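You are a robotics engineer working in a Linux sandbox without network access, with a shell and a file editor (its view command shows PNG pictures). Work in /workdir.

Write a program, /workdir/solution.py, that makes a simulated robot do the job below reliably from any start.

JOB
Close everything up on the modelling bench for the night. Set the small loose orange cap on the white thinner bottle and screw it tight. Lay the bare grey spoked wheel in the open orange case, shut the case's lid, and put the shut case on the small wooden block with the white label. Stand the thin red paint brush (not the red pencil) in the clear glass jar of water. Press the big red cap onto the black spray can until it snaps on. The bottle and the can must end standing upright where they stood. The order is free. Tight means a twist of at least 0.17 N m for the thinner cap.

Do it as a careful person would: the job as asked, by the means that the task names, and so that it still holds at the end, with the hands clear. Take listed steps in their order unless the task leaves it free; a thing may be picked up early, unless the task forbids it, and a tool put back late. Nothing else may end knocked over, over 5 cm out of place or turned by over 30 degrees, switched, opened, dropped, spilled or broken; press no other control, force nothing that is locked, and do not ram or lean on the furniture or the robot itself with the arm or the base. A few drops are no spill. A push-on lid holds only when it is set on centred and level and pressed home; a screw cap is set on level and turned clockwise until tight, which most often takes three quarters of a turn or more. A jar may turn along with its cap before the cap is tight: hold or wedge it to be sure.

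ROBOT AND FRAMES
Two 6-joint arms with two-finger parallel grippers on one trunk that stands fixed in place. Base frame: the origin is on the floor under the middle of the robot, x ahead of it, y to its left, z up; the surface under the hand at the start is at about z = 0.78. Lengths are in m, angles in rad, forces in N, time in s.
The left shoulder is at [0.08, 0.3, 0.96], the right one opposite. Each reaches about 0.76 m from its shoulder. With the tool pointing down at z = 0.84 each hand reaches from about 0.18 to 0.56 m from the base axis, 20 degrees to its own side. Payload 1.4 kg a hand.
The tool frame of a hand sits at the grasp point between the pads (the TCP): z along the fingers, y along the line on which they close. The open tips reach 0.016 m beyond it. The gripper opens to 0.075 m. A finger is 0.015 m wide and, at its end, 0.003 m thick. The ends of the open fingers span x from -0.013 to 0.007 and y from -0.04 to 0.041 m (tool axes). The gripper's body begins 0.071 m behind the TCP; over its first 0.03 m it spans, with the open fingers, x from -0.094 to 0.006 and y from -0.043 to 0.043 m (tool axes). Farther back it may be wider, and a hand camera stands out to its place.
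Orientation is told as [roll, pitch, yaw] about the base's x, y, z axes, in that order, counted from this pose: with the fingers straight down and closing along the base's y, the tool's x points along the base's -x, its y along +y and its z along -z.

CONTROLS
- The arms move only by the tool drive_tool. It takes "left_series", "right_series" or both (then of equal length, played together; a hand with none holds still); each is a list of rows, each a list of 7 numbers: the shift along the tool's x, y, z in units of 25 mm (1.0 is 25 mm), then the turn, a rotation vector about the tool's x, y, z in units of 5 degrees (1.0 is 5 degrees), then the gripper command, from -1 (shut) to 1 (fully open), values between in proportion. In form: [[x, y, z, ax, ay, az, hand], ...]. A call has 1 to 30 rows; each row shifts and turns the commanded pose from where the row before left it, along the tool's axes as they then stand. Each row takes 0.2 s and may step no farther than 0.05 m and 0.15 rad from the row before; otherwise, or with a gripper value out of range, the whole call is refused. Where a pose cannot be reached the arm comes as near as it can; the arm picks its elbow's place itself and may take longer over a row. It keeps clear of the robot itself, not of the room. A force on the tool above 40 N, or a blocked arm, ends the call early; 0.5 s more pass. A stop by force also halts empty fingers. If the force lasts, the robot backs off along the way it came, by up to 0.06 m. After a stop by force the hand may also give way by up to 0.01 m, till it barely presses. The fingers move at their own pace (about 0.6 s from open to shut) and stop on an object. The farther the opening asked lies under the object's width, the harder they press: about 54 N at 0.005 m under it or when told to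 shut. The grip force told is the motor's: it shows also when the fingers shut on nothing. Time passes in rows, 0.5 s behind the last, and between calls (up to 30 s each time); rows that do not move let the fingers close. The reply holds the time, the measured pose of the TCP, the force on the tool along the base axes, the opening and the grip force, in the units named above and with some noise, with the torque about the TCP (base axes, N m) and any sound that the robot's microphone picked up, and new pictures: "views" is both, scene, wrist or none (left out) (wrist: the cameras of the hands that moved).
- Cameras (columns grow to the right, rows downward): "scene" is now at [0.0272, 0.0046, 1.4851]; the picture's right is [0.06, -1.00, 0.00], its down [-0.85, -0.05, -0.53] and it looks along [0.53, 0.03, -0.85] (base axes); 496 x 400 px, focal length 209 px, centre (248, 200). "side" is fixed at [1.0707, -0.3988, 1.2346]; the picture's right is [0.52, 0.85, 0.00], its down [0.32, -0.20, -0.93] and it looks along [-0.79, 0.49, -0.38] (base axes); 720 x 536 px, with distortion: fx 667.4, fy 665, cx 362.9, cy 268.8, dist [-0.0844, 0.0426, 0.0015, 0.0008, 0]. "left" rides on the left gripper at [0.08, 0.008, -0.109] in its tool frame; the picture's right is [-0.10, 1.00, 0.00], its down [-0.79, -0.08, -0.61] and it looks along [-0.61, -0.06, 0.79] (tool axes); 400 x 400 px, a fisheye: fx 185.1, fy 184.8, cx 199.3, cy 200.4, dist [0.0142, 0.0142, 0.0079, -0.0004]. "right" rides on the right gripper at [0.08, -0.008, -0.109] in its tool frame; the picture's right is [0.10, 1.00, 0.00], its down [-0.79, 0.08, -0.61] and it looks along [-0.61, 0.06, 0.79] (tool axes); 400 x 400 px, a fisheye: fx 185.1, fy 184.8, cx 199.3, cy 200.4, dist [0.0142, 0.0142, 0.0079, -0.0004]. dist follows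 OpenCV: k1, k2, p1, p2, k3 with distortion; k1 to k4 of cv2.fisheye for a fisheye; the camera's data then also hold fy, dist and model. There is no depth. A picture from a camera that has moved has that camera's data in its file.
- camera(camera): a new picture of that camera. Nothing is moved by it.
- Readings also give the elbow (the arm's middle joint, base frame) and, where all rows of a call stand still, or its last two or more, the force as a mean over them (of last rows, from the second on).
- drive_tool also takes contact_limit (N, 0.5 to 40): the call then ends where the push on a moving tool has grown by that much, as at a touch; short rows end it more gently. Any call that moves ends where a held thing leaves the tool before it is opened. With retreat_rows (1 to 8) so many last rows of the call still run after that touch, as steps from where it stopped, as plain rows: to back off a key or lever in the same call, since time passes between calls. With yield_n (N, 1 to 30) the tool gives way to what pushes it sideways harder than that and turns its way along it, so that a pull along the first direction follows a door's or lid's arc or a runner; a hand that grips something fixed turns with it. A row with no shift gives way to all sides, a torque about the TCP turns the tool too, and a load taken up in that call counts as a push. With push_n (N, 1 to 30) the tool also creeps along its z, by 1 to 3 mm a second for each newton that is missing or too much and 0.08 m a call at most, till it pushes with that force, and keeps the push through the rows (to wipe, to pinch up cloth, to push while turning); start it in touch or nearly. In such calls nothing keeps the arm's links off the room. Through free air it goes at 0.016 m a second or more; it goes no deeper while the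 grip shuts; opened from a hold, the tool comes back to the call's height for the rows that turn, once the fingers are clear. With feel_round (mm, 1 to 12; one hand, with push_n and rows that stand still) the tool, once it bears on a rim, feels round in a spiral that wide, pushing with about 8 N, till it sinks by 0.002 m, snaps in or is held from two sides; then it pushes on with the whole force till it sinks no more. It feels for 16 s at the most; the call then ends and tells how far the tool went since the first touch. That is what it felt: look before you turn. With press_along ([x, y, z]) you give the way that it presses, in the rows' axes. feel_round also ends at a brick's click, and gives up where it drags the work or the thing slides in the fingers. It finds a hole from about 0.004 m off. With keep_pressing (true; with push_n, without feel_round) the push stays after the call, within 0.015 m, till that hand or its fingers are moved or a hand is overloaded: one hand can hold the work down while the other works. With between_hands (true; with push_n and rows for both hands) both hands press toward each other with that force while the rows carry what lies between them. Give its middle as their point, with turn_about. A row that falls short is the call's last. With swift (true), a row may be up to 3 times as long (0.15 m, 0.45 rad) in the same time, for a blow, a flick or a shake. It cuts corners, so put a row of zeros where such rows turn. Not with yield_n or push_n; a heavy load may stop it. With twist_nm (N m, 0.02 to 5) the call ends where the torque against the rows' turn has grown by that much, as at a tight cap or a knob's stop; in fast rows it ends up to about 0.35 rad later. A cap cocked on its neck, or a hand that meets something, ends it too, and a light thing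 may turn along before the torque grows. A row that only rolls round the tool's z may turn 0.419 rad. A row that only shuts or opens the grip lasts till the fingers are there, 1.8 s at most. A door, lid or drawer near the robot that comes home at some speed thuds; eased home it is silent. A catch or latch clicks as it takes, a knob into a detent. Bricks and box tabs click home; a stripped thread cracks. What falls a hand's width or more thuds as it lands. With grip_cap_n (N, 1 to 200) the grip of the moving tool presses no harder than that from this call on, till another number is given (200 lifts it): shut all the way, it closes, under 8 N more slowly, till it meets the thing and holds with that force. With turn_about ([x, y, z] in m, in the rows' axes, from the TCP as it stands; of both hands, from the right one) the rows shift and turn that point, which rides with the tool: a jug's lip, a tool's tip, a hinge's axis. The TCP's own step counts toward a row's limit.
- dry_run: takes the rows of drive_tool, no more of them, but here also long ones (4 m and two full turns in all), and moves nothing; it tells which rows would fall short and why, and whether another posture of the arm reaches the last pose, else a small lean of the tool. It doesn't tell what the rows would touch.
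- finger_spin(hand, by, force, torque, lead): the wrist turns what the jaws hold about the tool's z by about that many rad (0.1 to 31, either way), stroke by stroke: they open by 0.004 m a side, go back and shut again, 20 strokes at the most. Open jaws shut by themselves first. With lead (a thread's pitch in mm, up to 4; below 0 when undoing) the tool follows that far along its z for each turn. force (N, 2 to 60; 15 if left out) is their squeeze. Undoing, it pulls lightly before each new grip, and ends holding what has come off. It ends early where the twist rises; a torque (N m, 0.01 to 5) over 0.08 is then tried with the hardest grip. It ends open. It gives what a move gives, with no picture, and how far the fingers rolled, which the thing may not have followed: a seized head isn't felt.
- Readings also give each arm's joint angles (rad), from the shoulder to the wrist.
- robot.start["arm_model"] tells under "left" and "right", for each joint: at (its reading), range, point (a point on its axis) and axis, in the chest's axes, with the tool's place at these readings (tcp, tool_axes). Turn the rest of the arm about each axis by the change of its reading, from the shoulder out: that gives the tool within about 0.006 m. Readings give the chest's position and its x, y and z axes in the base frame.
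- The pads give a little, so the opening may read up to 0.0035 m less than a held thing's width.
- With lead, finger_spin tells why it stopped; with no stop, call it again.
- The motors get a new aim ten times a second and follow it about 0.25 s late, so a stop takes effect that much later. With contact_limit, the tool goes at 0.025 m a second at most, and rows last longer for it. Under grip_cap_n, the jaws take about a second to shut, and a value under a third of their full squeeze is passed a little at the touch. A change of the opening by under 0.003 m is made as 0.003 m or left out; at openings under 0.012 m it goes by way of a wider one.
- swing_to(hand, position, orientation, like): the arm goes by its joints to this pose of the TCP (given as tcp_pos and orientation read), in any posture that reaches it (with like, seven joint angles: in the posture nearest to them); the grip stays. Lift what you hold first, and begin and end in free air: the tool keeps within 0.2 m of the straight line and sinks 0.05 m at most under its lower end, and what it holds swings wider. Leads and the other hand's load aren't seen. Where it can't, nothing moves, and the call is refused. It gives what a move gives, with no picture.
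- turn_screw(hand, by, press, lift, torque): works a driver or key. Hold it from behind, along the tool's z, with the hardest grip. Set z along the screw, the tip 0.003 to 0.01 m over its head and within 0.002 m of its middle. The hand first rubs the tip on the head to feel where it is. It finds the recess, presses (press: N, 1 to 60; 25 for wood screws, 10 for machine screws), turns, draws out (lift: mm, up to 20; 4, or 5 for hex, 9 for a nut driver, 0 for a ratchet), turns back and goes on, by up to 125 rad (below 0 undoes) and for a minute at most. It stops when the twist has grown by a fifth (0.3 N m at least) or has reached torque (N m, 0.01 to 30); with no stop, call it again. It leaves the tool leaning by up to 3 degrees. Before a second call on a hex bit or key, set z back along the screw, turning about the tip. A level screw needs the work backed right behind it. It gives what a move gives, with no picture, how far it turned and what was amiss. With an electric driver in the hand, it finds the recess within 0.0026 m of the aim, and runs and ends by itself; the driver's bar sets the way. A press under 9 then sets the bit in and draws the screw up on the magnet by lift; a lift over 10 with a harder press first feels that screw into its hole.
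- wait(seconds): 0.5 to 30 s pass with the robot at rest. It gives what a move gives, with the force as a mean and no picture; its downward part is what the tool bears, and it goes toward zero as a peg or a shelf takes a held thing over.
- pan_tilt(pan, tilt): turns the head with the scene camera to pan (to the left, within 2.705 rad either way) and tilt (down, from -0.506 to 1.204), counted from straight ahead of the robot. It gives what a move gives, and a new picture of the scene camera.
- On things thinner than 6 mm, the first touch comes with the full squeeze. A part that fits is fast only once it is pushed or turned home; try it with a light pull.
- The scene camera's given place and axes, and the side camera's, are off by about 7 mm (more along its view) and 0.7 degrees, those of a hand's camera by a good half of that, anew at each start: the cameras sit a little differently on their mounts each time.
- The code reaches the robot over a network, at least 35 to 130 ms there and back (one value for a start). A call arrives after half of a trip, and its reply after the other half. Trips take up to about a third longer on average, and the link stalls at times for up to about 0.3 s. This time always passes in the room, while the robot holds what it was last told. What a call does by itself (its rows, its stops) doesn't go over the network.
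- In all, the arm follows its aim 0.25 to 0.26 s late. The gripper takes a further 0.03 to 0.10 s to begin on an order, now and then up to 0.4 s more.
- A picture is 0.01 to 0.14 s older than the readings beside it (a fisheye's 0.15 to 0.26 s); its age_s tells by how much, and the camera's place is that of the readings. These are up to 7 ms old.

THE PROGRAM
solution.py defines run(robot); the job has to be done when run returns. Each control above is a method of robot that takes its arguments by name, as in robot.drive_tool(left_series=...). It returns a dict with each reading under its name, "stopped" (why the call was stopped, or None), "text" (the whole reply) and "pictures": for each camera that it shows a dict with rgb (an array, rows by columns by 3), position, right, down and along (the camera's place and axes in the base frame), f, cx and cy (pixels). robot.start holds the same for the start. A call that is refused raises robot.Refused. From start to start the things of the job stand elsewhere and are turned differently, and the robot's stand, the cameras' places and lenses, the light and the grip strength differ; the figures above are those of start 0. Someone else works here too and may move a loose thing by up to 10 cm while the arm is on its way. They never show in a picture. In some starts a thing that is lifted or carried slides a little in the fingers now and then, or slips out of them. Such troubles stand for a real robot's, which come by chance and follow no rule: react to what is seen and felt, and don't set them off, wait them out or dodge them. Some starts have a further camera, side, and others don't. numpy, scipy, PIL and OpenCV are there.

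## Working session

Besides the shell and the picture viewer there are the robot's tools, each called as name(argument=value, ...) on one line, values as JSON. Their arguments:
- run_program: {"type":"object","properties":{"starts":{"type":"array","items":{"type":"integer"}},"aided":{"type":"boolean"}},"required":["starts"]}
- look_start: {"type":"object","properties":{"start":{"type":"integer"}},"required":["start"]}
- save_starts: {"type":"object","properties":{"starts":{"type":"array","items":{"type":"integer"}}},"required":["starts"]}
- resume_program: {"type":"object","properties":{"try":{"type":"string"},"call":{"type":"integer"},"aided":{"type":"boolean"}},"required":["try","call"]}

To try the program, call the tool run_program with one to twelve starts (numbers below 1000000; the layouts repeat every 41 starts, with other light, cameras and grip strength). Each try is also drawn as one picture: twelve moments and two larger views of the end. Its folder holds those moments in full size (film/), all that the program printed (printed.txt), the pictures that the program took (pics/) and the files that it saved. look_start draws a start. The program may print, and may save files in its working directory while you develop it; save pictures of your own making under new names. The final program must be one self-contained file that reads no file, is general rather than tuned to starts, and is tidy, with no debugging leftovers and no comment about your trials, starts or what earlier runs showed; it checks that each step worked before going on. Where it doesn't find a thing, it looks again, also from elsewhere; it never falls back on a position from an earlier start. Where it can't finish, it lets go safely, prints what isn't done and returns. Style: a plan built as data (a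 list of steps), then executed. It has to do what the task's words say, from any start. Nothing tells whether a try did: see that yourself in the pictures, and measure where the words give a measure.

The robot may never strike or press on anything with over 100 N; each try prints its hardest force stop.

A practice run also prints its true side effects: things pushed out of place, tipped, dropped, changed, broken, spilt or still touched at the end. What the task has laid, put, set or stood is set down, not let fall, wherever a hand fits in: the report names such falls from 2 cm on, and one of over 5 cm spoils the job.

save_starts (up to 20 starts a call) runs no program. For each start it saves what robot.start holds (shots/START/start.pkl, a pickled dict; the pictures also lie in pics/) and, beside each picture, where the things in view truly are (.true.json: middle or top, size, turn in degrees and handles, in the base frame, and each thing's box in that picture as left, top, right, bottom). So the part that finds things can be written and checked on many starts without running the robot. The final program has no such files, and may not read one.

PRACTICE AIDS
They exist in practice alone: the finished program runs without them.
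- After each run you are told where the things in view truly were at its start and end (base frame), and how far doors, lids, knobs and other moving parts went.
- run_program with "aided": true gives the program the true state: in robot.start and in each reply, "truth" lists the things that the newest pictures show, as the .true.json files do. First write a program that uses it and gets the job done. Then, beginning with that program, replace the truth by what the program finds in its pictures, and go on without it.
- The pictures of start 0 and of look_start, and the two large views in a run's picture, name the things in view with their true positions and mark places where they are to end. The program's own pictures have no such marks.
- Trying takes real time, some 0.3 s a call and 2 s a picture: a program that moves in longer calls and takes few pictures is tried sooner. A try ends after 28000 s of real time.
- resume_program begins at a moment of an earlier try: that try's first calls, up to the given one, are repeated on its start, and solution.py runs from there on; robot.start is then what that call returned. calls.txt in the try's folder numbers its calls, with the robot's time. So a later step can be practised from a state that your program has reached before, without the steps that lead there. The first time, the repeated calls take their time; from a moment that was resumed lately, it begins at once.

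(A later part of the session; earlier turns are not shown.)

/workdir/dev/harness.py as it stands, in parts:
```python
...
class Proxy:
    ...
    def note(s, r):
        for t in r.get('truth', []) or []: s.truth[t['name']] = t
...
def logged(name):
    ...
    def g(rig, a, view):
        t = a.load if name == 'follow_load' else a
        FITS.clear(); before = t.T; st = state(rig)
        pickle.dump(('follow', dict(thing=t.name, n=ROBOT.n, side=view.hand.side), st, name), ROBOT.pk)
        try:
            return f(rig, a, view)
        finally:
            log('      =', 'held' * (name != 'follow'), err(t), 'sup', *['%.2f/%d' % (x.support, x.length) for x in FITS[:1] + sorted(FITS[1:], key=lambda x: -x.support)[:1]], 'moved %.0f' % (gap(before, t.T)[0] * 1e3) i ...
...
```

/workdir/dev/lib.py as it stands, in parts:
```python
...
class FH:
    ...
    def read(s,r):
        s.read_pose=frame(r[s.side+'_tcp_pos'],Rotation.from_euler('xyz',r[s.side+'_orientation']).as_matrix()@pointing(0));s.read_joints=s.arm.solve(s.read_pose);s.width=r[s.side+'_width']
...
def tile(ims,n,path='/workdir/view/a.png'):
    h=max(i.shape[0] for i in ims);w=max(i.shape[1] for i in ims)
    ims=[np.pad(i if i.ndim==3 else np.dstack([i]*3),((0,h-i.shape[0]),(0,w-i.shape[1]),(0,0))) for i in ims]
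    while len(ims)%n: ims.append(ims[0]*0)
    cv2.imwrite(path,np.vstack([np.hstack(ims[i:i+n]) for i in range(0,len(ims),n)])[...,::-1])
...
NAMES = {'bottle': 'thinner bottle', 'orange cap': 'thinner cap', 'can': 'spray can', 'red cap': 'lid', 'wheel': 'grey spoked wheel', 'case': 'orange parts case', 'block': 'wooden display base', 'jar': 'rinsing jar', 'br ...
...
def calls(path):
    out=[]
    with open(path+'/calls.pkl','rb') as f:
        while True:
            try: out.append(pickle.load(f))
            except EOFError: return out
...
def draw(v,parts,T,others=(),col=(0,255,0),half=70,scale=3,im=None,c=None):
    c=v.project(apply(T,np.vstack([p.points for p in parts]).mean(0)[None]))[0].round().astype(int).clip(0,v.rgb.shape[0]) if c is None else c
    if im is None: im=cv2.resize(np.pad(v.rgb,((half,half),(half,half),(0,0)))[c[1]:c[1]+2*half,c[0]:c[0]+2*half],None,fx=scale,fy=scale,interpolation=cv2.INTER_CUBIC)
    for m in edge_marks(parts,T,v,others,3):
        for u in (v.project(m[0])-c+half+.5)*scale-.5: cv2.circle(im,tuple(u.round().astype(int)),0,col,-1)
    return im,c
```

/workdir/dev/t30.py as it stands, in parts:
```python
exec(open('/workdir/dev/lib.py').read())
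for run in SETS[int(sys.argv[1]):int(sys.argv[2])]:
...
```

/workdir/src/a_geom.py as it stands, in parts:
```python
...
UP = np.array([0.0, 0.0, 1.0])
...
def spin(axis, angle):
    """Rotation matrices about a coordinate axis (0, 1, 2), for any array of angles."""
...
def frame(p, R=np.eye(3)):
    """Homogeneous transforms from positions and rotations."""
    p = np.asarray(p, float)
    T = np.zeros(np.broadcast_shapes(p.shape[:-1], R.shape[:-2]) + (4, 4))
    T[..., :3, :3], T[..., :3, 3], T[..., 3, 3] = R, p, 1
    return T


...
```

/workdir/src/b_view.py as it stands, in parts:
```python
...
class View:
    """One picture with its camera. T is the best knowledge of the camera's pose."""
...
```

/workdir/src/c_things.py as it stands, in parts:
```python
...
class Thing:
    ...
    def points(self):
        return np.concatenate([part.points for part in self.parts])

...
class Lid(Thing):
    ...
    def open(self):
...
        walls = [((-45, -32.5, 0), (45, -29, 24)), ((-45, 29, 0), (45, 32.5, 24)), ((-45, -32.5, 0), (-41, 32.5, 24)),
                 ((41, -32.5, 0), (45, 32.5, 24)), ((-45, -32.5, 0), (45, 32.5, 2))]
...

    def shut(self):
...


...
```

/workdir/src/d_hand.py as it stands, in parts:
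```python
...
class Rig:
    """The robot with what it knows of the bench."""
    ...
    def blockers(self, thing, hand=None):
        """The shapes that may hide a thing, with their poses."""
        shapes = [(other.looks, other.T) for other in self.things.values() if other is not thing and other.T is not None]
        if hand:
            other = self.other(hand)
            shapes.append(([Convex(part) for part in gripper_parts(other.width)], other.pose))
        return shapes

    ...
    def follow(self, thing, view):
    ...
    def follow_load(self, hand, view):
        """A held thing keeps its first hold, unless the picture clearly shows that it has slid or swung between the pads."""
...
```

```bash
cd /workdir; cat src/c_things.py src/c_u_sight.py
```

```text
# ---------------------------------------------------------------- the things

class Convex:
    """The convex hull of some points, of one colour, with marks along its edges."""

    def __init__(self, points, colour=None):
        self.points, self.colour = points, colour
        self.hull = ConvexHull(points)
        self.faces = np.unique(self.hull.equations.round(5), axis=0)

    def distance(self, p):
        return (p @ self.faces[:, :3].T + self.faces[:, 3]).max(-1)

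    def edges(self):
        """For each mark: its place, the stretch of edge that it stands for, and the normals of the faces that meet there."""
        marks, normals = [], self.hull.equations[:, :3]
        for i, neighbours in enumerate(self.hull.neighbors):
            for k, j in enumerate(neighbours):
                if i < j and normals[i] @ normals[j] < 0.9999:
                    a, b = self.points[np.delete(self.hull.simplices[i], k)]
                    count = int(np.linalg.norm(b - a) / 0.003) + 1
                    marks += [(a + (b - a) * (n + 0.5) / count, (b - a) / count, normals[i], normals[j]) for n in range(count)]
        return np.swapaxes(marks, 0, 1)

    def inside(self):
        """Points spread through its volume."""
        chance, middle = np.random.default_rng(0), self.points.mean(0)
        a, b = chance.choice(self.points, (2, int(np.sqrt(self.hull.area) / 0.002)))
        return middle + 0.8 * (a + chance.random((len(a), 1)) * (b - a) - middle)

    def hides(self, eye, points):
        """Whether it lies between the eye and each point."""
        start, end = (p @ self.faces[:, :3].T + self.faces[:, 3] + 0.0003 for p in (eye, points))
        crossing = start / np.where(start == end, 1e-12, start - end)
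        enters = np.where(start > end, crossing, 0).max(-1)
        leaves = np.where(start < end, crossing, 1).min(-1)
        return np.maximum(enters, 0) < np.minimum(leaves, 1)


class Round(Convex):
    """A turned shape, from its outline of (radius, height) in millimetres."""

    def __init__(self, colour, *outline):
        self.outline = np.array(outline) / 1000
        angles = np.linspace(0, 2 * np.pi, 36, endpoint=False)
        super().__init__(np.array([(r * np.cos(a), r * np.sin(a), z) for r, z in self.outline for a in angles]), colour)

    def distance(self, p):
        r, z = np.hypot(p[..., 0], p[..., 1]), p[..., 2]
        normals = unit(np.diff(self.outline, axis=0))[:, ::-1] * [1, -1]
        side = np.max([(r - a[0]) * n[0] + (z - a[1]) * n[1] for a, n in zip(self.outline, normals)], 0)
        return np.maximum(side, np.maximum(self.outline[0, 1] - z, z - self.outline[-1, 1]))


def box(colour, low, high, T=np.eye(4)):
    """A box from two corners in millimetres, placed by T."""
    low, high = np.array(low) / 1000, np.array(high) / 1000
    return Convex(apply(T, box_edges((high - low) / 2) + (low + high) / 2), colour)


def rod(colour, *outline):
    """A thin thing that lies along x, from its outline of (x, radius) in millimetres."""
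    xs = np.r_[np.arange(outline[0][0], outline[-1][0], 12), outline[-1][0]]
    radii = np.interp(xs, *np.transpose(outline))
    return Convex(np.array([(x, r * np.cos(a), 2.5 + r * np.sin(a)) for x, r in zip(xs, radii) for a in np.arange(9) * np.pi / 4.5]) / 1000, colour)


def box_edges(half, spacing=0.012):
    corners = box_corners(-half, half)
    return np.concatenate([np.linspace(a, b, int(np.linalg.norm(a - b) / spacing) + 2)
                           for k, a in enumerate(corners) for b in corners[k + 1:] if (a != b).sum() == 1])


HINGE = np.array([0.0, 0.034, 0.024])


def lid_frame(angle):
    """The case's lid in the case's frame: the origin on the hinge, the free edge toward -y."""
    return frame(HINGE, spin(0, -angle))


def lid_parts(T=np.eye(4)):
    return [box("orange", (-45, -66.5, 0), (45, 0, 2.5), T), box("orange", (-12, -73, 0), (12, -66, 2.5), T)]


class Thing:
    """A thing of the job. T is its pose, with the origin in the middle of its foot; None while it is not known."""

    def __init__(self, name, parts, levels, plain, width=0.0):
        self.name, self.parts, self.width = name, parts, width
        self.plain = plain                    # how much of its outline commonly shows
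        self.base = None                      # what it has been put on or in
        self.levels = levels                  # heights in millimetres at which it is sought
        self.looks = self.bulk = parts        # its shape as it shows from near, and from afar
        self.round = isinstance(parts[0], Round)
        self.T = None

    @property
    def place(self):
        return self.T[:3, 3]

    @property
    def points(self):
        return np.concatenate([part.points for part in self.parts])

    def distance(self, points):
        local = (points - self.place) @ self.T[:3, :3]
        return np.min([part.distance(local) for part in self.parts], 0)


class Lid(Thing):
    """The case's lid while it stands open. Once shut, it counts as a part of the case."""

    def __init__(self, case):
        self.name, self.parts, self.looks, self.base = "lid", lid_parts(), [], case
        self.open()

    @property
    def T(self):
        return self.base.T @ lid_frame(self.angle) if self.angle and self.base.T is not None else None

    def open(self):
        self.angle, self.base.levels = np.radians(100), (12, 23, 78)
        walls = [((-45, -32.5, 0), (45, -29, 24)), ((-45, 29, 0), (45, 32.5, 24)), ((-45, -32.5, 0), (-41, 32.5, 24)),
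                 ((41, -32.5, 0), (45, 32.5, 24)), ((-45, -32.5, 0), (45, 32.5, 2))]
        self.base.parts = [box("orange", (-45, -32.5, 0), (45, 32.5, 24))]
        self.base.bulk = self.base.parts + lid_parts(lid_frame(self.angle))
        self.base.looks = [box("orange", *wall) for wall in walls] + lid_parts(lid_frame(self.angle))

    def shut(self):
        self.angle, self.base.levels = 0.0, (12, 25)
        self.base.parts = self.base.looks = self.base.bulk = [box("orange", (-45, -32.5, 0), (45, 32.5, 26.5)), lid_parts(lid_frame(0))[1]]


def job_things():
    case = Thing("case", [box("orange", (-45, -32.5, 0), (45, 32.5, 24))], (), 0.7, 0.064)
    bottle = [Round("dull", (22, 0), (22, 85), (21.3, 88), (19, 93), (14.5, 99), (11, 103)), Round("dull", (10.5, 103), (10.5, 116))]
    can = [Round("dull", (33, 0), (33, 147), (28.5, 155), (23.5, 162), (16.5, 167)), Round("dull", (8, 167), (8, 179))]
    jar = Thing("jar", [Round(None, (33, 0), (33, 65), (30, 78))], (8, 22, 36), 0.45)
    jar.looks = jar.bulk = [Round("olive", (31, 4), (31, 37))]          # of the jar, only the water shows
    return {thing.name: thing for thing in (
        Thing("red cap", [Round("red", (32.6, 0), (32.1, 46), (31, 49), (28.5, 51))], (12, 45), 0.85, 0.060),
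        case, Lid(case),
        Thing("can", can, (12, 78, 110, 145), 0.42),
        Thing("orange cap", [Round("orange", (12.7, 0), (12.7, 14))], (12,), 0.75, 0.025),
        Thing("wheel", [Round("grey", (24.7, 0.5), (27, 3.5), (27.7, 7), (27, 10.5), (24.7, 13), (21, 14))], (8,), 0.85, 0.055),
        Thing("bottle", bottle, (12, 45, 78, 110), 0.45, 0.043),
        Thing("block", [box("pale", (-50, -70, 0), (50, 70, 18))], (17,), 0.45),
        Thing("brush", [rod("red", (-85, 1.3), (0, 2.3), (55, 2.3)), rod("grey", (55, 2.2), (78, 1.5), (86, 0.6))], (2.5,), 0.55, 0.002),
        jar)}


def trunk_distance(points):
    """How far points are from the robot's own beam and shoulders, with the margin that it keeps to them."""
    x, y, z = np.moveaxis(points, -1, 0)
    return np.minimum(np.maximum(x - 0.165, z - 0.875), np.maximum(np.hypot(x - 0.06, np.abs(y) - 0.3) - 0.07, z - 1.03))


# ---------------------------------------------------------------- fitting shapes to pictures

OPPONENTS = np.array([[1 / 3, 2, 0], [1 / 3, -2, 1.2], [1 / 3, 0, -1.2]], np.float32)     # brightness, red-green, green-blue


def hidden(eye, points, things):
    """Whether any of the things, given as (parts, pose), lies between the eye and each point."""
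    result = np.zeros(len(points), bool)
    rays = unit(points - eye)
    for parts, T in things:
        local_eye, local = (eye - T[:3, 3]) @ T[:3, :3], (points - T[:3, 3]) @ T[:3, :3]
        for part in parts:
            low, high = part.points.min(0), part.points.max(0)
            miss = np.linalg.norm(np.cross(rays, apply(T, (low + high)[None] / 2) - eye), axis=-1)
            near = ~result & (miss < np.linalg.norm(high - low) / 2)
            if part.colour != "olive" and near.any():
                result[near] = part.hides(local_eye, local[near])
    return result


def edge_marks(parts, T, view, others, reach):
    """Marks on the edges that a view should show: their places, the way across them (one pixel long), their weights,
    and how much the picture looks like that edge at each pixel along that way."""
    eye, steps, marks = (view.eye - T[:3, 3]) @ T[:3, :3], np.arange(-reach - 4, reach + 5), []
    for part in parts:
        place, along, first, second = part.edges
        facing = [((eye - place) * normal).sum(1) > 0 for normal in (first, second)]
        shown = np.flatnonzero((facing[0] != facing[1]) | facing[0] & ((first * second).sum(1) < 0.7))
        rim, ray = (facing[0] != facing[1])[shown], place[shown] - eye
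        pixel = np.linalg.norm(ray, axis=1, keepdims=True) / view.focal[0]
        across = np.cross(along[shown], unit(ray))
        weight = np.linalg.norm(across, axis=1) / pixel[:, 0]
        across = pixel * unit(across) * np.sign((across * (first + second)[shown]).sum(1))[:, None] @ T[:3, :3].T
        place = apply(T, place[shown])
        pixels = view.project(place[:, None] + steps[:, None] * across[:, None])
        free = view.sees(pixels)
        seen = free[:, reach + 2:reach + 7].all(1) & ~hidden(view.eye, place, [(parts, T), *others])
        if not seen.any():
            continue
        place, across, weight, rim, pixels, free = (a[seen] for a in (place, across, weight, rim, pixels, free))
        line = view.sample(view.smooth, pixels)
        change, ratio = (np.linalg.norm((tones[:, 5:-3] - tones[:, 3:-5]) @ OPPONENTS, axis=-1) for tones in (line, np.log(line + 4)))
        peak, ratio = (cv2.dilate(values, np.ones((1, 5), np.uint8)) for values in (change, ratio))
        likeness = (change / (peak + 1e-6)) ** 2 * ratio ** 2 / (ratio ** 2 + 0.1 ** 2)
        rim &= ~hidden(view.eye, view.eye + 2 * (place + 2 * across - view.eye), [(parts, T)])
        if part.colour in view.colours:
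            colour = cv2.blur(view.sample(view.colours[part.colour], pixels), (3, 1))
            inner, outer = colour[:, 2:-6], colour[:, 6:-2]
            likeness *= np.where(rim[:, None], 0.35 + 0.25 * inner + 0.4 * ramp(inner - outer, 0, 0.5) - 0.3 * ramp(outer - inner, 0, 0.5), 0.35 + 0.35 * inner)
        valid = free[:, 5:-3] & free[:, 3:-5]
        likeness = np.where(valid, likeness, 0.2)
        marks.append((place, across, np.minimum(weight, 4) * np.where(rim, 1, 0.5), likeness))
    return marks


def near(A, B):
    distance, angle = gap(A, B)
    return distance < 0.015 and angle < 0.15


def moved(T, step):
    """A pose shifted and turned about its own origin, along the base's axes."""
    return frame(T[:3, 3] + step[:3], rot(step[3:]) @ T[:3, :3])


class Fit:
    """The pose near a guess at which a shape's edges lie best on those of some pictures.
    The guess may be off by freedom @ (some numbers of about one)."""

    def __init__(self, parts, guess, freedom, views, others=()):
        self.T, self.support, self.length = guess, 0.0, 0.0
        nearest = min(np.linalg.norm(view.eye - guess[:3, 3]) for view in views)
        reach = int(np.clip(2.5 * np.abs(freedom[:3]).max() * 185 / nearest, 6, 30))
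        amounts = np.zeros(freedom.shape[1])
        for stage, reach in enumerate((reach, 6, 5)):
            marks = [mark for view in views for mark in edge_marks(parts, self.T, view, others, reach)]
            if not marks:
                return
            place, across, weight, likeness = map(np.concatenate, zip(*marks))
            slopes = np.c_[across, np.cross(place - self.T[:3, 3], across)] @ freedom / (across ** 2).sum(1)[:, None]
            self.length = weight.sum()
            weight = weight / self.length * min(self.length / 5, 40)
            step = self.search(slopes, weight, likeness) if stage == 0 else np.zeros_like(amounts)
            offsets = np.arange(-reach, reach + 1)
            for width in (2.0, 1.5, 1.2, 1.0, 1.0):
                nearness = np.exp(-0.5 * ((offsets - (slopes @ step)[:, None]) / width) ** 2)
                pull = likeness ** 2 * nearness
                aims, trust = pull @ offsets / (pull.sum(1) + 1e-9), 4 * weight * pull.sum(1) / (pull.sum(1) + 0.25)
                step = np.linalg.solve((slopes.T * trust) @ slopes + np.eye(len(step)), slopes.T @ (trust * aims) - amounts)
            amounts = amounts + step
            self.T = moved(guess, freedom @ amounts)
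        self.support = np.average((likeness * np.sqrt(nearness)).max(1), weights=weight)

    @staticmethod
    def search(slopes, weight, likeness):
        """The best of many random steps."""
        chance = np.random.default_rng(0)
        reach, every = likeness.shape[1] // 2, slice(None, None, len(weight) // 400 + 1)
        table = np.pad(cv2.GaussianBlur(likeness[every].astype(np.float32), (7, 1), 1.2), ((0, 0), (1, 1)), constant_values=0.1)
        steps = 1.1 * chance.normal(size=(1200, slopes.shape[1]))
        for spread in (0.25, 0.1, None):
            columns = np.clip((steps @ slopes[every].T).round().astype(int) + reach + 1, 0, 2 * reach + 2)
            scores = 60 * table[np.arange(len(table)), columns] @ weight[every] / weight[every].sum() - 0.5 * (steps ** 2).sum(1)
            best = steps[np.argsort(-scores)[:12]]
            if spread:
                steps = np.vstack([best, np.repeat(best, 30, axis=0) + spread * chance.normal(size=(360, slopes.shape[1]))])
        return best[0]


def fit_standing(thing, T, views, others, shift=0.008):
    """Fit a thing that stands level. A lean comes from the camera's error, and is taken out so that the top stays."""
    def level(T, height):
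        yaw = np.arctan2(T[1, 0], T[0, 0])
        return frame(T[:3, 3] + height * (T[:3, 2] - UP), spin(2, yaw))

    guess = level(T, 0)
    if abs(guess[2, 3] - BENCH) < 0.008:
        guess[2, 3] = BENCH
    fit = Fit(thing.looks, guess, np.diag([shift, shift, 0.0018, 0.01, 0.01, 0 if thing.round else 0.08]), views, others)
    fit.T = level(fit.T, thing.points[:, 2].max())
    return fit


# ---------------------------------------------------------------- finding things

CELL = 0.003
AREA = np.array([[0.17, -0.52], [0.82, 0.55]])


class Overlay:
    """What some pictures show together at any height over a part of the bench, past the things that are known."""

    def __init__(self, views, known, area=AREA):
        self.views, self.known, self.maps, self.free = views, known, {}, [view.free.copy() for view in views]
        for view, free in zip(views, self.free):
            for thing in known:
                for part in thing.bulk:
                    outline = cv2.convexHull(view.project(apply(thing.T, part.points)).round().astype(np.int32))
                    cv2.fillConvexPoly(free, outline, 0)
                    cv2.polylines(free, [outline], True, 0, 3)
        self.grid = np.stack(np.meshgrid(*[np.arange(a, b, CELL) for a, b in area.T], [BENCH], indexing="ij"), -1)[:, :, 0]

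    def layer(self, height):
        """The mean of each colour, and of the squared slopes of the brightness, over the views."""
        if height not in self.maps:
            points, sums, total = self.grid + UP * height, 0, 0
            for view, free in zip(self.views, self.free):
                pixels = view.project(points)
                weight = (view.sample(free, pixels, cv2.INTER_NEAREST) / (((points - view.eye) ** 2).sum(-1) + 0.04)).astype(np.float32)
                grey = np.log(view.sample(view.smooth, pixels).sum(-1) + 10)
                dx, dy = np.gradient(grey)
                size = dx * dx + dy * dy + 0.03 ** 2
                layers = [view.sample(image, pixels) for image in view.colours.values()] + [(dx * dx - dy * dy) / size, 2 * dx * dy / size]
                sums, total = sums + np.array(layers) * weight, total + weight
            self.maps[height] = dict(zip([*self.views[0].colours, "xx", "xy"], sums / (total + 0.5)))
        return self.maps[height]

    def response(self, thing, yaw):
        """How well a thing fits at each place: edges along its outline, and its colour inside but not around it."""
        half = int((max(np.linalg.norm(part.points[:, :2], axis=1).max() for part in thing.bulk) + 0.016) / CELL)
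        x, y = np.mgrid[-half:half + 1, -half:half + 1] * CELL
        score = 0
        for height in np.array(thing.levels) / 1000:
            gaps = np.array([part.distance(np.stack([x, y, 0 * x + height], -1) @ spin(2, yaw)) for part in thing.bulk])
            whole, around = ramp(gaps.min(0), 0.002, -0.001), (gaps.min(0) > 0.004) & (gaps.min(0) < 0.015)
            dx, dy = np.gradient(cv2.GaussianBlur(whole, (0, 0), 0.7))
            size = (dx * dx + dy * dy).sum()
            kernels = {"xx": (dx * dx - dy * dy) / size, "xy": 2 * dx * dy / size} if thing.name != "brush" else {}
            for colour in {part.colour for part in thing.bulk}:
                inside = ramp(gaps[[part.colour == colour for part in thing.bulk]].min(0), 0.002, -0.001)
                kernels[colour] = (inside - 0.8 * around * inside.sum() / around.sum()) / whole.sum()
            score = score + sum(cv2.filter2D(self.layer(height)[key], -1, kernel) for key, kernel in kernels.items())
        return score / len(thing.levels)

    def find(self, thing, others):
        """The best fit of a thing on the bench, from the likeliest places and from where it was."""
        yaws = np.radians([0] if thing.round else np.arange(0, 360, 4 if thing.name == "brush" else 10))
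        scores = np.array([self.response(thing, yaw) for yaw in yaws])
        for other in self.known:
            scores[:, other.distance(self.grid + UP * 0.01) < 0] -= 1
        guesses, left = [], scores.copy()
        for _ in range(5):
            k, i, j = np.unravel_index(left.argmax(), left.shape)
            guesses.append(frame(self.grid[i, j], spin(2, yaws[k])))
            left[np.abs(wrap(yaws - yaws[k])) < 0.4, max(i - 6, 0):i + 7, max(j - 6, 0):j + 7] = -9

        def merit(fit):
            i, j = np.clip(((fit.T[:2, 3] - self.grid[0, 0, :2]) / CELL).round().astype(int), 1, np.array(scores.shape[1:]) - 2)
            turn = np.abs(wrap(yaws - np.arctan2(fit.T[1, 0], fit.T[0, 0])))
            stayed = thing.T is not None and near(fit.T, thing.T)
            return scores[turn <= turn.min() + 0.08, i - 1:i + 2, j - 1:j + 2].max() + fit.support * min(fit.length / 60, 1) + 0.06 * stayed

        return max((fit_standing(thing, T, self.views, others, 0.006) for T in guesses + [thing.T] * (thing.T is not None)), key=merit)
```

```bash
cd /workdir; grep -v '^  #' runs/023_start0/log.txt | cut -c1-260 | sed -n '91,200p' | grep -A22 -m1 'stand the brush'; echo; grep -v '^  #' runs/023_start15/log.txt | cut -c1-260 | head -100
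```

```text
===== stand the brush in the jar 
plan brush 0.42 left q [-13.  28. 114.  40.   1.  33.] [ -4.  52.  77. -24.  46.   8.]
plan brush 0.42 left q [-13.  28. 114.  40.   1.  33.] [ -4.  52.  77. -24.  46.   8.]
      =  brush e[-2 -3 -1] yaw0 tilt0/0 sup 0.81/336 
      =  brush e[-2 -3 -2] yaw0 tilt0/0 sup 0.80/401 
      = held brush e[-1 -2  2] yaw1 tilt1/2 sup 0.78/327 0.81/325 
      =  jar e[ 0  3 -1] tilt0/0 sup 0.35/161 0.35/161 
      = held brush e[-1  4  1] yaw-3 tilt80/80 sup 0.77/326 0.79/333 
      =  jar e[ 0  3 -1] tilt0/0 sup 0.00/0 
      = held brush e[-1  4  2] yaw-3 tilt80/80 sup 0.78/326 0.80/332 
      =  jar e[0 5 2] tilt0/0 sup 0.44/137 0.44/137 
   standing brush 0.54 166
===== screw the orange cap tight 
screw plan 0.21 290.0 [0. 0. 0.] lean -13.0
      =  bottle e[ 1 -4  2] tilt0/0 sup 0.49/284 0.49/285 moved 7
      =  orange cap e[-134  256  -18] tilt0/0 sup 0.00/0 
      =  bottle e[  1 -13   1] tilt0/0 sup 0.49/321 0.49/321 moved 9
      =  orange cap e[-134  256  -18] tilt0/0 sup 0.00/0 
      =  bottle e[  2 -11   1] tilt0/0 sup 0.42/337 0.42/337 
      =  orange cap e[-134  256  -18] tilt0/0 sup 0.00/0 
      =  bottle e[110  73   2] tilt0/0 sup 0.38/375 0.37/381 moved 137
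      =  orange cap e[-134  256  -18] tilt0/0 sup 0.00/0 
TROUBLE the orange cap is not where it was

STOCK 19 views 25s|red cap e[-2 0 -2] |case e[-2 -2 0] yaw0 |can e[-1 1 -2] |orange cap e[-1 0 -1] |wheel e[-1 -1 2] |bottle e[-2 -1 -1] |block e[-1 -1 -3] yaw-180 |brush e[-2 -1 -2] yaw0 |jar e[-2 0 -4] 
===== set the orange cap on the bottle 
plan orange cap 0.26 right q [ 13.  31. 107.  34.   1.   3.] [30. 28. 86. 58.  1. -0.]
      =  orange cap e[-3  1 -1] tilt0/0 sup 0.91/103 
      =  orange cap e[-3  0 -1] tilt0/0 sup 0.91/116 
      =  orange cap e[-2  1 -1] tilt0/0 sup 0.89/128 
      = held orange cap e[-1  1 -1] tilt1/1 sup 0.89/47 0.89/47 
      = held orange cap e[-2  3  1] tilt24/25 sup 0.81/44 0.82/45 
      =  bottle e[ 1  4 -2] tilt0/0 sup 0.48/267 0.49/269 
      = held orange cap e[-4  1  1] tilt25/26 sup 0.71/44 0.81/45 
      =  bottle e[ 159 -102   -3] tilt0/0 sup 0.44/272 0.44/272 moved 191
TROUBLE the bottle is not where it was
STOCK 13 views 20s|red cap e[-2 -1 -2] |case e[-2 -2 0] yaw0 |can e[-1 0 -2] |orange cap e[-2 1 -2] |wheel e[-2 -1 2] |bottle e[-2 -1 -1] |block e[-1 0 -3] yaw180 |brush e[-2 -1 -4] yaw-0 |jar e[-3 0 -3] 
===== set the orange cap on the bottle 
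plan orange cap 0.26 right q [ 13.  32. 106.  34.   1.   2.] [30. 28. 86. 58.  1. -0.]
      =  orange cap e[-3  1 -1] tilt0/0 sup 0.91/104 
      =  orange cap e[-3  1 -1] tilt0/0 sup 0.90/116 
      =  orange cap e[-3  1 -1] tilt0/0 sup 0.89/129 
      = held orange cap e[-2  1 -1] tilt1/1 sup 0.88/42 0.88/42 
      = held orange cap e[-1  3  0] tilt24/25 sup 0.81/42 0.83/42 
      =  bottle e[ 1  4 -2] tilt0/0 sup 0.46/267 0.47/267 moved 6
      = held orange cap e[-3  2  0] tilt25/25 sup 0.78/43 0.84/42 
      =  bottle e[ 1  5 -2] tilt0/0 sup 0.45/268 0.45/268 
      = held orange cap e[-2  2  0] tilt25/26 sup 0.86/42 0.88/42 
      =  bottle e[ 0  4 -2] tilt0/0 sup 0.43/254 0.43/254 
      = held orange cap e[-2  2  0] tilt25/26 sup 0.86/42 0.87/42 
      =  bottle e[ 1  4 -2] tilt0/0 sup 0.44/248 0.44/248 
      = held orange cap e[-3  1 -1] tilt1/2 sup 0.87/31 0.90/42 
      =  bottle e[-1  3 -1] tilt0/2 sup 0.55/157 0.56/156 
      =  bottle e[-1  2 -2] tilt0/0 sup 0.59/144 0.59/144 
      =  orange cap e[-3  1  0] tilt0/0 sup 0.88/114 
===== lay the wheel in the case 
plan wheel 1.88 right q [ 21.  10. 139.  33.   1. -39.] [60. 47. 81. 55.  1. 93.]
plan wheel 1.88 right q [ 21.  10. 139.  33.   1. -39.] [60. 47. 81. 55.  1. 93.]
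      =  wheel e[-3  2 -1] tilt0/0 sup 0.96/156 
      =  wheel e[-3  1 -1] tilt0/0 sup 0.96/176 
      = held wheel e[-4  1 -2] tilt0/1 sup 0.90/124 0.90/124 
      = held wheel e[-4  4  3] tilt2/2 sup 0.90/123 0.92/125 
      =  case e[-5  4  3] yaw0 tilt0/0 sup 0.63/694 moved 7
      = held wheel e[-3  4  3] tilt1/3 sup 0.88/61 0.91/59 
      =  case e[-4  4  4] yaw0 tilt0/0 sup 0.67/632 
      =  case e[-2  3  3] yaw-0 tilt0/0 sup 0.64/754 
      =  wheel e[-2  3  2] tilt0/0 sup 0.81/88 
===== shut the case 
TROUBLE no way to the case's lid
STOCK 13 views 19s|red cap e[-1 -1 -3] |case e[-2 -2 0] yaw0 |can e[-1 0 -3] |orange cap e[-3 -2 3] |wheel e[-2 -3 -2] |bottle e[-2 0 1] |block e[-1 -1 -3] yaw180 |brush e[-2 -2 -5] yaw0 |jar e[-2 0 -3] 
===== shut the case 
TROUBLE no way to the case's lid
STOCK 12 views 18s|red cap e[-2 -1 -2] |case e[-3 -2 0] yaw0 |can e[-1 0 -3] |orange cap e[-3 -2 3] |wheel e[-2 -2 -2] |bottle e[-2 -1 1] |block e[-1 -1 -3] yaw-180 |brush e[-2 -2 -5] yaw-0 |jar e[-3 0 -3] 
===== screw the orange cap tight 
screw plan 1.55 330.0 [-0.06 -0.01  0.01] lean -13.0
      =  bottle e[-2 -3  0] tilt0/0 sup 0.52/272 0.52/272 
      =  orange cap e[ 1 -3  0] tilt0/0 sup 0.86/60 
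      =  bottle e[ 4 23  3] tilt0/0 sup 0.35/325 0.35/309 moved 27
      =  orange cap e[-1 -1 -1] tilt0/0 sup 0.62/90 
      =  bottle e[ 4 23  3] tilt0/0 sup 0.20/338 0.21/294 
TROUBLE the bottle is not where it was
STOCK 13 views 18s|red cap e[-1 0 -3] |case e[-2 -1 0] yaw0 |can e[-1 0 -3] |orange cap e[ -6 -24 -3] |wheel e[-1 -2 -2] |bottle e[-1 0 1] |block e[-1 0 -3] yaw180 |brush e[-2 -2 -5] yaw-0 |jar e[-1 0 -3] 
===== screw the orange cap tight 
screw plan 1.56 330.0 [-0.06 -0.01  0.01] lean -13.0
      =  bottle e[-2 -2  0] tilt0/0 sup 0.50/302 0.50/302 
      =  orange cap e[ 5 -9  1] tilt0/0 sup 0.63/58 moved 19
      =  bottle e[ 6 22  2] tilt0/0 sup 0.34/343 0.34/343 moved 25
      =  orange cap e[ 2 -4  1] tilt0/0 sup 0.60/96 moved 6
      =  bottle e[ 6 22  2] tilt0/0 sup 0.20/330 0.20/152 
TROUBLE the bottle is not where it was
STOCK 13 views 20s|red cap e[-2 -1 -2] |case e[-2 -1 0] yaw-0 |can e[-1 0 -2] |orange cap e[ -7 -26 0] |wheel e[-1 -2 -1] |bottle e[-3 0 2] |block e[-2 -1 -2] yaw-180 |brush e[-2 -2 -5] yaw-0 |jar e[-2 -1 -2] 
===== press the red cap onto the can 
plan red cap 0.08 left q [ -3.  16. 130.  -1.   8.   9.] [-23.  -8. 119.  33.   3.   1.]
      =  red cap e[ 0 -2 -2] tilt0/0 sup 0.97/263 
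      =  red cap e[ 0  1 -3] tilt0/0 sup 0.97/276 
      =  red cap e[-1  1 -2] tilt0/0 sup 0.95/225 
      = held red cap e[ 5 -2 -6] tilt7/0 sup 0.87/199 0.87/200 moved 10
      = held red cap e[ 4 -3 -5] tilt1/7 sup 0.86/199 0.87/204 
      =  can e[ 2 -2 -6] tilt0/0 sup 0.53/206 0.53/206 
      = held red cap e[ 0 -1  0] tilt6/7 sup 0.93/213 0.93/213 moved 9
      =  can e[ 3 -3 -5] tilt0/0 sup 0.54/208 0.54/208 
      = held red cap e[-1  0  0] tilt1/0 sup 0.93/214 0.93/214 
      =  can e[ 2 -2 -5] tilt0/0 sup 0.56/242 0.56/242 
      = held red cap e[-1 -1 -1] tilt0/0 sup 0.95/214 0.95/214 
      =  can e[ 2 -3 -3] tilt0/0 sup 0.55/243 0.56/241 
      = held red cap e[ 0 -1 -1] tilt0/1 sup 0.95/214 0.95/214 
      =  can e[ 2 -3 -3] tilt0/0 sup 0.55/242 0.56/242 
      =  red cap e[-1 -1  0] tilt0/0 sup 0.98/277 
      =  can e[ 2 -3 -1] tilt0/0 sup 0.48/185 0.48/185 
===== stand the brush in the jar 
plan brush 0.81 left q [-12.   9. 140.  32.  13.  94.] [-11.  45.  96. -41.  57.   5.]
plan brush 0.81 left q [-12.   9. 140.  32.  13.  94.] [-11.  45.  96. -41.  57.   5.]
      =  brush e[ 0 -2 -2] yaw0 tilt0/0 sup 0.84/350 
      =  brush e[-3 -9 -2] yaw0 tilt0/0 sup 0.77/397 moved 7
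      =  brush e[-2 -9 -2] yaw0 tilt0/0 sup 0.77/383 
      = held brush e[ -3 -11   1] yaw0 tilt1/1 sup 0.83/297 0.84/294 
      =  jar e[-3 -1 -1] tilt0/0 sup 0.32/170 0.32/170 
      = held brush e[2 1 7] yaw1 tilt70/71 sup 0.79/301 0.81/296 
      =  jar e[-3 -1 -1] tilt0/0 sup 0.00/0 
      = held brush e[1 2 7] yaw0 tilt70/71 sup 0.79/297 0.78/300 
      =  jar e[-3 -1  0] tilt0/0 sup 0.35/145 0.35/145 
   standing brush 0.88 127
===== shut the case 
TROUBLE no way to the case's lid
```

```bash
cd /workdir; cat dev/lib.py; sed -n 1,110p src/b_view.py
```

```text
import os;os.environ['OPENBLAS_NUM_THREADS']='1'
import sys,pickle,glob,time,json
src=''.join(open(f).read() for f in sorted(glob.glob('/workdir/src/[a-e]_*.py')))
exec(compile(src,'SRC','exec'))
np.set_printoptions(precision=2,suppress=True,linewidth=200)
class FH:
    def __init__(s,start,side):
        s.side=side;s.arm=Arm(start,side);s.zero=np.zeros(6);s.mount=np.eye(4);s.base=np.zeros(3);s.read(start);s.rest=s.read_joints
    def read(s,r):
        s.read_pose=frame(r[s.side+'_tcp_pos'],Rotation.from_euler('xyz',r[s.side+'_orientation']).as_matrix()@pointing(0));s.read_joints=s.arm.solve(s.read_pose);s.width=r[s.side+'_width']
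def start(s): return pickle.load(open(f'/workdir/shots/{s%41}/start.pkl','rb'))
def truth(s):
    T={}
    for f in glob.glob(f'/workdir/shots/{s%41}/pics/*.true.json'):
        for t in json.load(open(f))['things']: T[t['name']]=t
    return T
def tile(ims,n,path='/workdir/view/a.png'):
    h=max(i.shape[0] for i in ims);w=max(i.shape[1] for i in ims)
    ims=[np.pad(i if i.ndim==3 else np.dstack([i]*3),((0,h-i.shape[0]),(0,w-i.shape[1]),(0,0))) for i in ims]
    while len(ims)%n: ims.append(ims[0]*0)
    cv2.imwrite(path,np.vstack([np.hstack(ims[i:i+n]) for i in range(0,len(ims),n)])[...,::-1])
def ortho(v,z,x0,x1,y0,y1,res):
    X,Y=np.meshgrid(np.arange(x1,x0,-res),np.arange(y1,y0,-res),indexing='ij')
    uv=v.project(np.stack([X,Y,np.full_like(X,z)],-1))
    return v.sample(v.rgb,uv),v.sees(uv)
def ring(c,r,z,n=60):
    a=np.linspace(0,2*np.pi,n);return np.c_[c[0]+r*np.cos(a),c[1]+r*np.sin(a),np.full(n,z)]
NAMES = {'bottle': 'thinner bottle', 'orange cap': 'thinner cap', 'can': 'spray can', 'red cap': 'lid', 'wheel': 'grey spoked wheel', 'case': 'orange parts case', 'block': 'wooden display base', 'jar': 'rinsing jar', 'brush': 'red paint brush'}
def tpose(t): return frame([t['centre'][0], t['centre'][1], t['foot_top_z'][0]], spin(2, np.radians(t['yaw'])))
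def fake_rig(s):
    class R: pass
    R.start=start(s); rig=Rig(R); T=truth(s)
    for n in NAMES: rig.things[n].T=tpose(T[NAMES[n]]) if NAMES[n] in T else None
    if rig.things['orange cap'].T is None: rig.things['orange cap'].T=frame([0.5,-0.27 if s!=18 else -0.17,BENCH])
    for h in rig.hands: h.read_joints=h.aim=h.parking
    return rig
def calls(path):
    out=[]
    with open(path+'/calls.pkl','rb') as f:
        while True:
            try: out.append(pickle.load(f))
            except EOFError: return out
def make_set(run):
    """views of a logged aided run with the truth at their time: (survey views, looks)"""
    import re
    s=int(re.search(r'start(\d+)',run).group(1)); C=calls('/workdir/runs/'+run); c=pickle.load(open(f'/workdir/dev/x/cal{s}.pkl','rb'))
    class R: start=C[0][2]
    rig=Rig(R); rig.head_mount=c['head']
    for h in rig.hands: h.zero,h.base,h.mount=c[h.side]
    T={}; out=[]
    for i,(name,k,r,tag) in enumerate(C):
        for t in r.get('truth') or []: T[t['name']]=t
        if 'left_tcp_pos' in r and 'left_force' in r: rig.note(r)
        if i==0 or name=='camera': continue
        for cam,p in r.get('pictures',{}).items():
            if cam=='side': continue
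            out.append(dict(i=i,tag=tag,cam=cam,pic=p,truth=dict(T),reply={a:b for a,b in r.items() if a not in ('pictures','truth','text')}))
    st={a:b for a,b in C[0][2].items() if a not in ('pictures',)}
    pickle.dump(dict(start=st,cal=c,shots=out),open(f'/workdir/dev/x/set_{run}.pkl','wb'))
class Set:
    def __init__(s,run):
        d=pickle.load(open(f'/workdir/dev/x/set_{run}.pkl','rb')); s.shots=d['shots']; c=d['cal']; s.run=run
        class R: start=d['start']
        s.rig=rig=Rig(R); rig.head_mount=c['head']
        for h in rig.hands: h.zero,h.base,h.mount=c[h.side]
        s.survey=[x for x in s.shots if x['tag']=='survey']; s.truth=s.survey[-1]['truth']
    def view(s,x):
        s.rig.note(x['reply'])
        if x['cam']=='scene':
            v=View(x['pic']); v.T=v.told@s.rig.head_mount
        else: v=View(x['pic'],s.rig.hands[x['cam']=='right'])
        return v
SETS=sorted(f[len('/workdir/dev/x/set_'):-4] for f in glob.glob('/workdir/dev/x/set_*.pkl'))
def set_truth(rig,T,held=None):
    """put the rig's things where the truth has them (level things only; others None)"""
    for n in NAMES:
        t=T.get(NAMES[n]); th=rig.things[n]
        if n=='case':
            shut=T['parts case lid']['now']<5
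            if shut == bool(rig.things['lid'].angle): rig.things['lid'].shut() if shut else rig.things['lid'].open()
        if t is None: th.T=None; continue
        mid={'case':0.024,'jar':0.078,'brush':0.005}.get(n,th.points[:,2].max())/2
        th.T=frame(np.array(t['centre'])-UP*mid,spin(2,np.radians(t['yaw']))) if t.get('tilt',0)<6 else None
    if not rig.things['lid'].angle: rig.things['wheel'].T=None
def balance_set(S):
    V=[(x['cam'],S.view(x)) for x in S.survey]
    S.bal={c:white_balance([v for k,v in V if k==c]) for c in ('left','right','scene')}
    for c,v in V: v.balance=S.bal[c]
    old=S.view
    def view(x): v=old(x); v.balance=S.bal[x['cam']]; return v
    S.view=view; return [v for c,v in V]
def others_of(rig,th): return [(t.looks,t.T) for t in rig.things.values() if t is not th and t.T is not None]
def draw(v,parts,T,others=(),col=(0,255,0),half=70,scale=3,im=None,c=None):
    c=v.project(apply(T,np.vstack([p.points for p in parts]).mean(0)[None]))[0].round().astype(int).clip(0,v.rgb.shape[0]) if c is None else c
    if im is None: im=cv2.resize(np.pad(v.rgb,((half,half),(half,half),(0,0)))[c[1]:c[1]+2*half,c[0]:c[0]+2*half],None,fx=scale,fy=scale,interpolation=cv2.INTER_CUBIC)
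    for m in edge_marks(parts,T,v,others,3):
        for u in (v.project(m[0])-c+half+.5)*scale-.5: cv2.circle(im,tuple(u.round().astype(int)),0,col,-1)
    return im,c


# ---------------------------------------------------------------- pictures

def box_corners(low, high):
    return np.array([[x, y, z] for x in (low[0], high[0]) for y in (low[1], high[1]) for z in (low[2], high[2])])


def gripper_parts(width):
    """The gripper as convex pieces (their corners, in the tool frame)."""
    # Cuts through a finger: z, back x, front x, thickness.
    cuts = [(0.016, -0.008, 0.002, 0.003), (-0.010, -0.024, 0.005, 0.009),
            (-0.040, -0.055, 0.007, 0.021), (-0.060, -0.092, 0.008, 0.026), (-0.071, -0.092, 0.008, 0.026)]
    parts = [box_corners((-0.094, -0.045, -0.101), (0.006, 0.045, -0.062)),
             box_corners((-0.078, -0.033, -0.160), (-0.010, 0.033, -0.101))]
    for sign in (1, -1):
        rings = [[(x, sign * (width / 2 + t), z) for x in (back, front) for t in (0, thick)]
                 for z, back, front, thick in cuts]
        parts += [np.array(a + b) for a, b in zip(rings, rings[1:])]
    return parts


def with_midpoints(corners, steps=4):
    i, j = np.triu_indices(len(corners), 1)
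    s = np.linspace(0, 1, steps + 1)[:, None, None]
    return (corners[i] * s + corners[j] * (1 - s)).reshape(-1, 3)


def ramp(values, zero, one):
    return np.clip((values - zero) / (one - zero), 0, 1)


def white_balance(views):
    """Gains that give the bench's wood its usual colour in the pictures of one camera."""
    places = np.random.default_rng(0).uniform([0.24, -0.42, BENCH], [0.54, 0.42, BENCH], (1500, 3))
    pixels = [view.project(places) for view in views]
    wood = np.vstack([view.sample(view.rgb, p)[view.sees(p)] for view, p in zip(views, pixels)]) + 4.0
    return np.array([1.405, 1, 0.677]) / np.median(wood / wood[:, 1:2], axis=0)


class View:
    """One picture with its camera. T is the best knowledge of the camera's pose."""

    def __init__(self, picture, hand=None):
        self.balance = hand.balance if hand else np.ones(3)
        self.rgb = np.ascontiguousarray(picture["rgb"])
        self.focal = np.array([picture["f"], picture.get("fy", picture["f"])])
        self.centre = np.array([picture["cx"], picture["cy"]])
        self.dist = picture["dist"] if picture.get("model") == "fisheye" else None
        axes = np.array([picture["right"], picture["down"], picture["along"]]).T
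        self.told = frame(picture["position"], Rotation.from_matrix(axes).as_matrix())
        self.T = self.told
        self.hand = hand
        self.free = np.ones(self.rgb.shape[:2], np.uint8)
        if hand:
            self.joints, self.width = hand.read_joints, hand.width
            self.on_tool = inverse(hand.read_pose) @ self.told
            self.locate(hand.zero, hand.base, hand.mount)
            self.mask_gripper()

    def locate(self, zero, base, mount):
        self.tool = shifted(self.hand.arm.forward(self.joints + zero), base)
        self.T = self.tool @ self.on_tool @ mount

    def mask_gripper(self, margin=5):
        covered = (cv2.blur(self.rgb.max(-1), (3, 3)) < 6).astype(np.uint8)
        rows, columns = np.indices(covered.shape)
        covered &= np.hypot(columns - self.centre[0], rows - self.centre[1]) > 190
        covered |= np.hypot(columns - self.centre[0], rows - self.centre[1]) > 212
        for part in gripper_parts(self.width):
            outline = cv2.convexHull(self.project(apply(self.tool, with_midpoints(part))).round().astype(np.int32))
            cv2.fillConvexPoly(covered, outline, 1)
        self.free = 1 - cv2.dilate(covered, np.ones((2 * margin + 1,) * 2, np.uint8))

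    def smooth(self):
        return cv2.GaussianBlur(self.rgb.astype(np.float32), (0, 0), 0.65) + 4

    def colours(self):
        """How much each pixel has of each colour. Glare leaves the hue as it is."""
        red, green, blue = cv2.split(self.smooth * self.balance.astype(np.float32))
        depth, hue = (red - blue) / red, (green - blue) / np.maximum(red - blue, 1)
        vivid = ramp(depth, 0.15, 0.3)
        return {"orange": ramp((depth - 0.52) / 0.24 + (0.445 - hue) / 0.12, 0.45, 1.1) * ramp(hue, 0.15, 0.25) * vivid,
                "red": ramp(hue, 0.40, 0.15) * vivid,
                "grey": ramp(depth, 0.42, 0.22),
                "dull": ramp(depth, 0.48, 0.33) * ramp(depth, 0.0, 0.1),
                "olive": ramp(green * green / red / blue, 0.9, 1.12),
                "pale": ramp(hue, 0.455, 0.495) * ramp(hue, 0.62, 0.56) * vivid}

    @property
    def eye(self):
        return self.T[:3, 3]

    def project(self, points):
        c = (points - self.eye) @ self.T[:3, :3]
        if self.dist is None:
            return c[..., :2] / np.maximum(c[..., 2:], 1e-4) * self.focal + self.centre
        r = np.hypot(c[..., 0], c[..., 1]) + 1e-12
        a = np.arctan2(r, c[..., 2])
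        k, s = self.dist, np.minimum(a * a, 3.0)
        bent = a * (1 + s * (k[0] + s * (k[1] + s * (k[2] + s * k[3]))))
        return c[..., :2] * (bent / r)[..., None] * self.focal + self.centre

    def sample(self, image, pixels, method=cv2.INTER_LINEAR):
        """The image's values at any array of pixel places; zero outside."""
        flat = pixels.reshape(-1, 2).astype(np.float32)
        grid = np.pad(flat, ((0, -len(flat) % 1024), (0, 0))).reshape(-1, 1024, 2)
        values = cv2.remap(image, grid, None, method).reshape((-1,) + image.shape[2:])
```

```bash
cd /workdir; cat >> dev/lib.py <<'EOF'
class Replay:
    """the looks of a dev run: .looks = list of dict(thing,n,side,state,kind,reply,truth); .view(l) sets the rig to that moment"""
    def __init__(s,run):
        s.run=run; C=calls('/workdir/runs/'+run); c=pickle.load(open(f'/workdir/runs/{run}/cal.pkl','rb'))
        class R: start=C[0][2]
        s.rig=rig=Rig(R); rig.head_mount=c['head']; rig.head_balance=c['head_balance']
        for h in rig.hands: h.zero,h.base,h.mount,h.balance=c[h.side]
        T={}; s.looks=[]; s.pics=[]; n=-1
        for name,k,r,tag in C:
            if name=='follow': s.looks.append(dict(k,state=r,kind=tag,reply=last,truth=dict(T))); continue
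            n+=1
            for t in r.get('truth') or []: T[t['name']]=t
            last=r
            if n: s.pics+=[dict(n=n,side=cam,reply=r,truth=dict(T),tag=tag) for cam in r.get('pictures',{}) if cam!='side']
    def view(s,l):
        rig=s.rig
        for h in rig.hands: h.load=None
        rig.note(l['reply']); st=l.get('state')
        if st:
            rig.things['lid'].open() if st['lid'] else rig.things['lid'].shut()
            for n,(T,b) in st['things'].items():
                if n!='lid': rig.things[n].T=T; rig.things[n].base=rig.things[b] if b else None
            for h,x in zip(rig.hands,st['hands']):
                if x: h.load,h.hold,h.first_hold=rig.things[x[0]],x[1],x[2]
        if l['side']=='scene':
            v=View(l['reply']['pictures']['scene']); v.T=v.told@rig.head_mount; v.balance=rig.head_balance; return v
        return View(l['reply']['pictures'][l['side']],rig.hands[l['side']=='right'])
def true_pose(th,T):
    t=T[NAMES[th.name]]; mid={'case':0.024,'jar':0.078,'brush':0.005}.get(th.name,th.points[:,2].max())/2
    return frame(np.array(t['centre'])-UP*mid,spin(2,np.radians(t['yaw'])))
EOF
cat > dev/t31.py <<'EOF'
exec(open('/workdir/dev/lib.py').read())
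# t31 run thing [first count step]: draw the looks at a thing
R=Replay(sys.argv[1]); name=sys.argv[2]; a,n,st=map(int,sys.argv[3:6]) if len(sys.argv)>3 else (0,8,1)
L=[l for l in R.looks if l['thing']==name][a::st][:n]; ims=[]
for l in L:
    v=R.view(l); rig=R.rig; th=rig.things[name]; before=th.T
    try: rig.follow_load(v.hand,v) if l['kind']=='follow_load' else rig.follow(th,v)
    except Trouble as e: print(e)
    oth=rig.blockers(th,v.hand)
    im,c=draw(v,th.looks,before,oth,(0,0,255),half=100,scale=2)
    im,c=draw(v,th.looks,th.T,oth,(0,255,0),half=100,scale=2,im=im,c=c)
    cv2.putText(im,'#%d'%l['n'],(4,16),0,.5,(255,255,0)); ims.append(im)
tile(ims,4)
EOF
python3 dev/t31.py 023_start0 bottle 0 12 1
```

```text
(no output)
```

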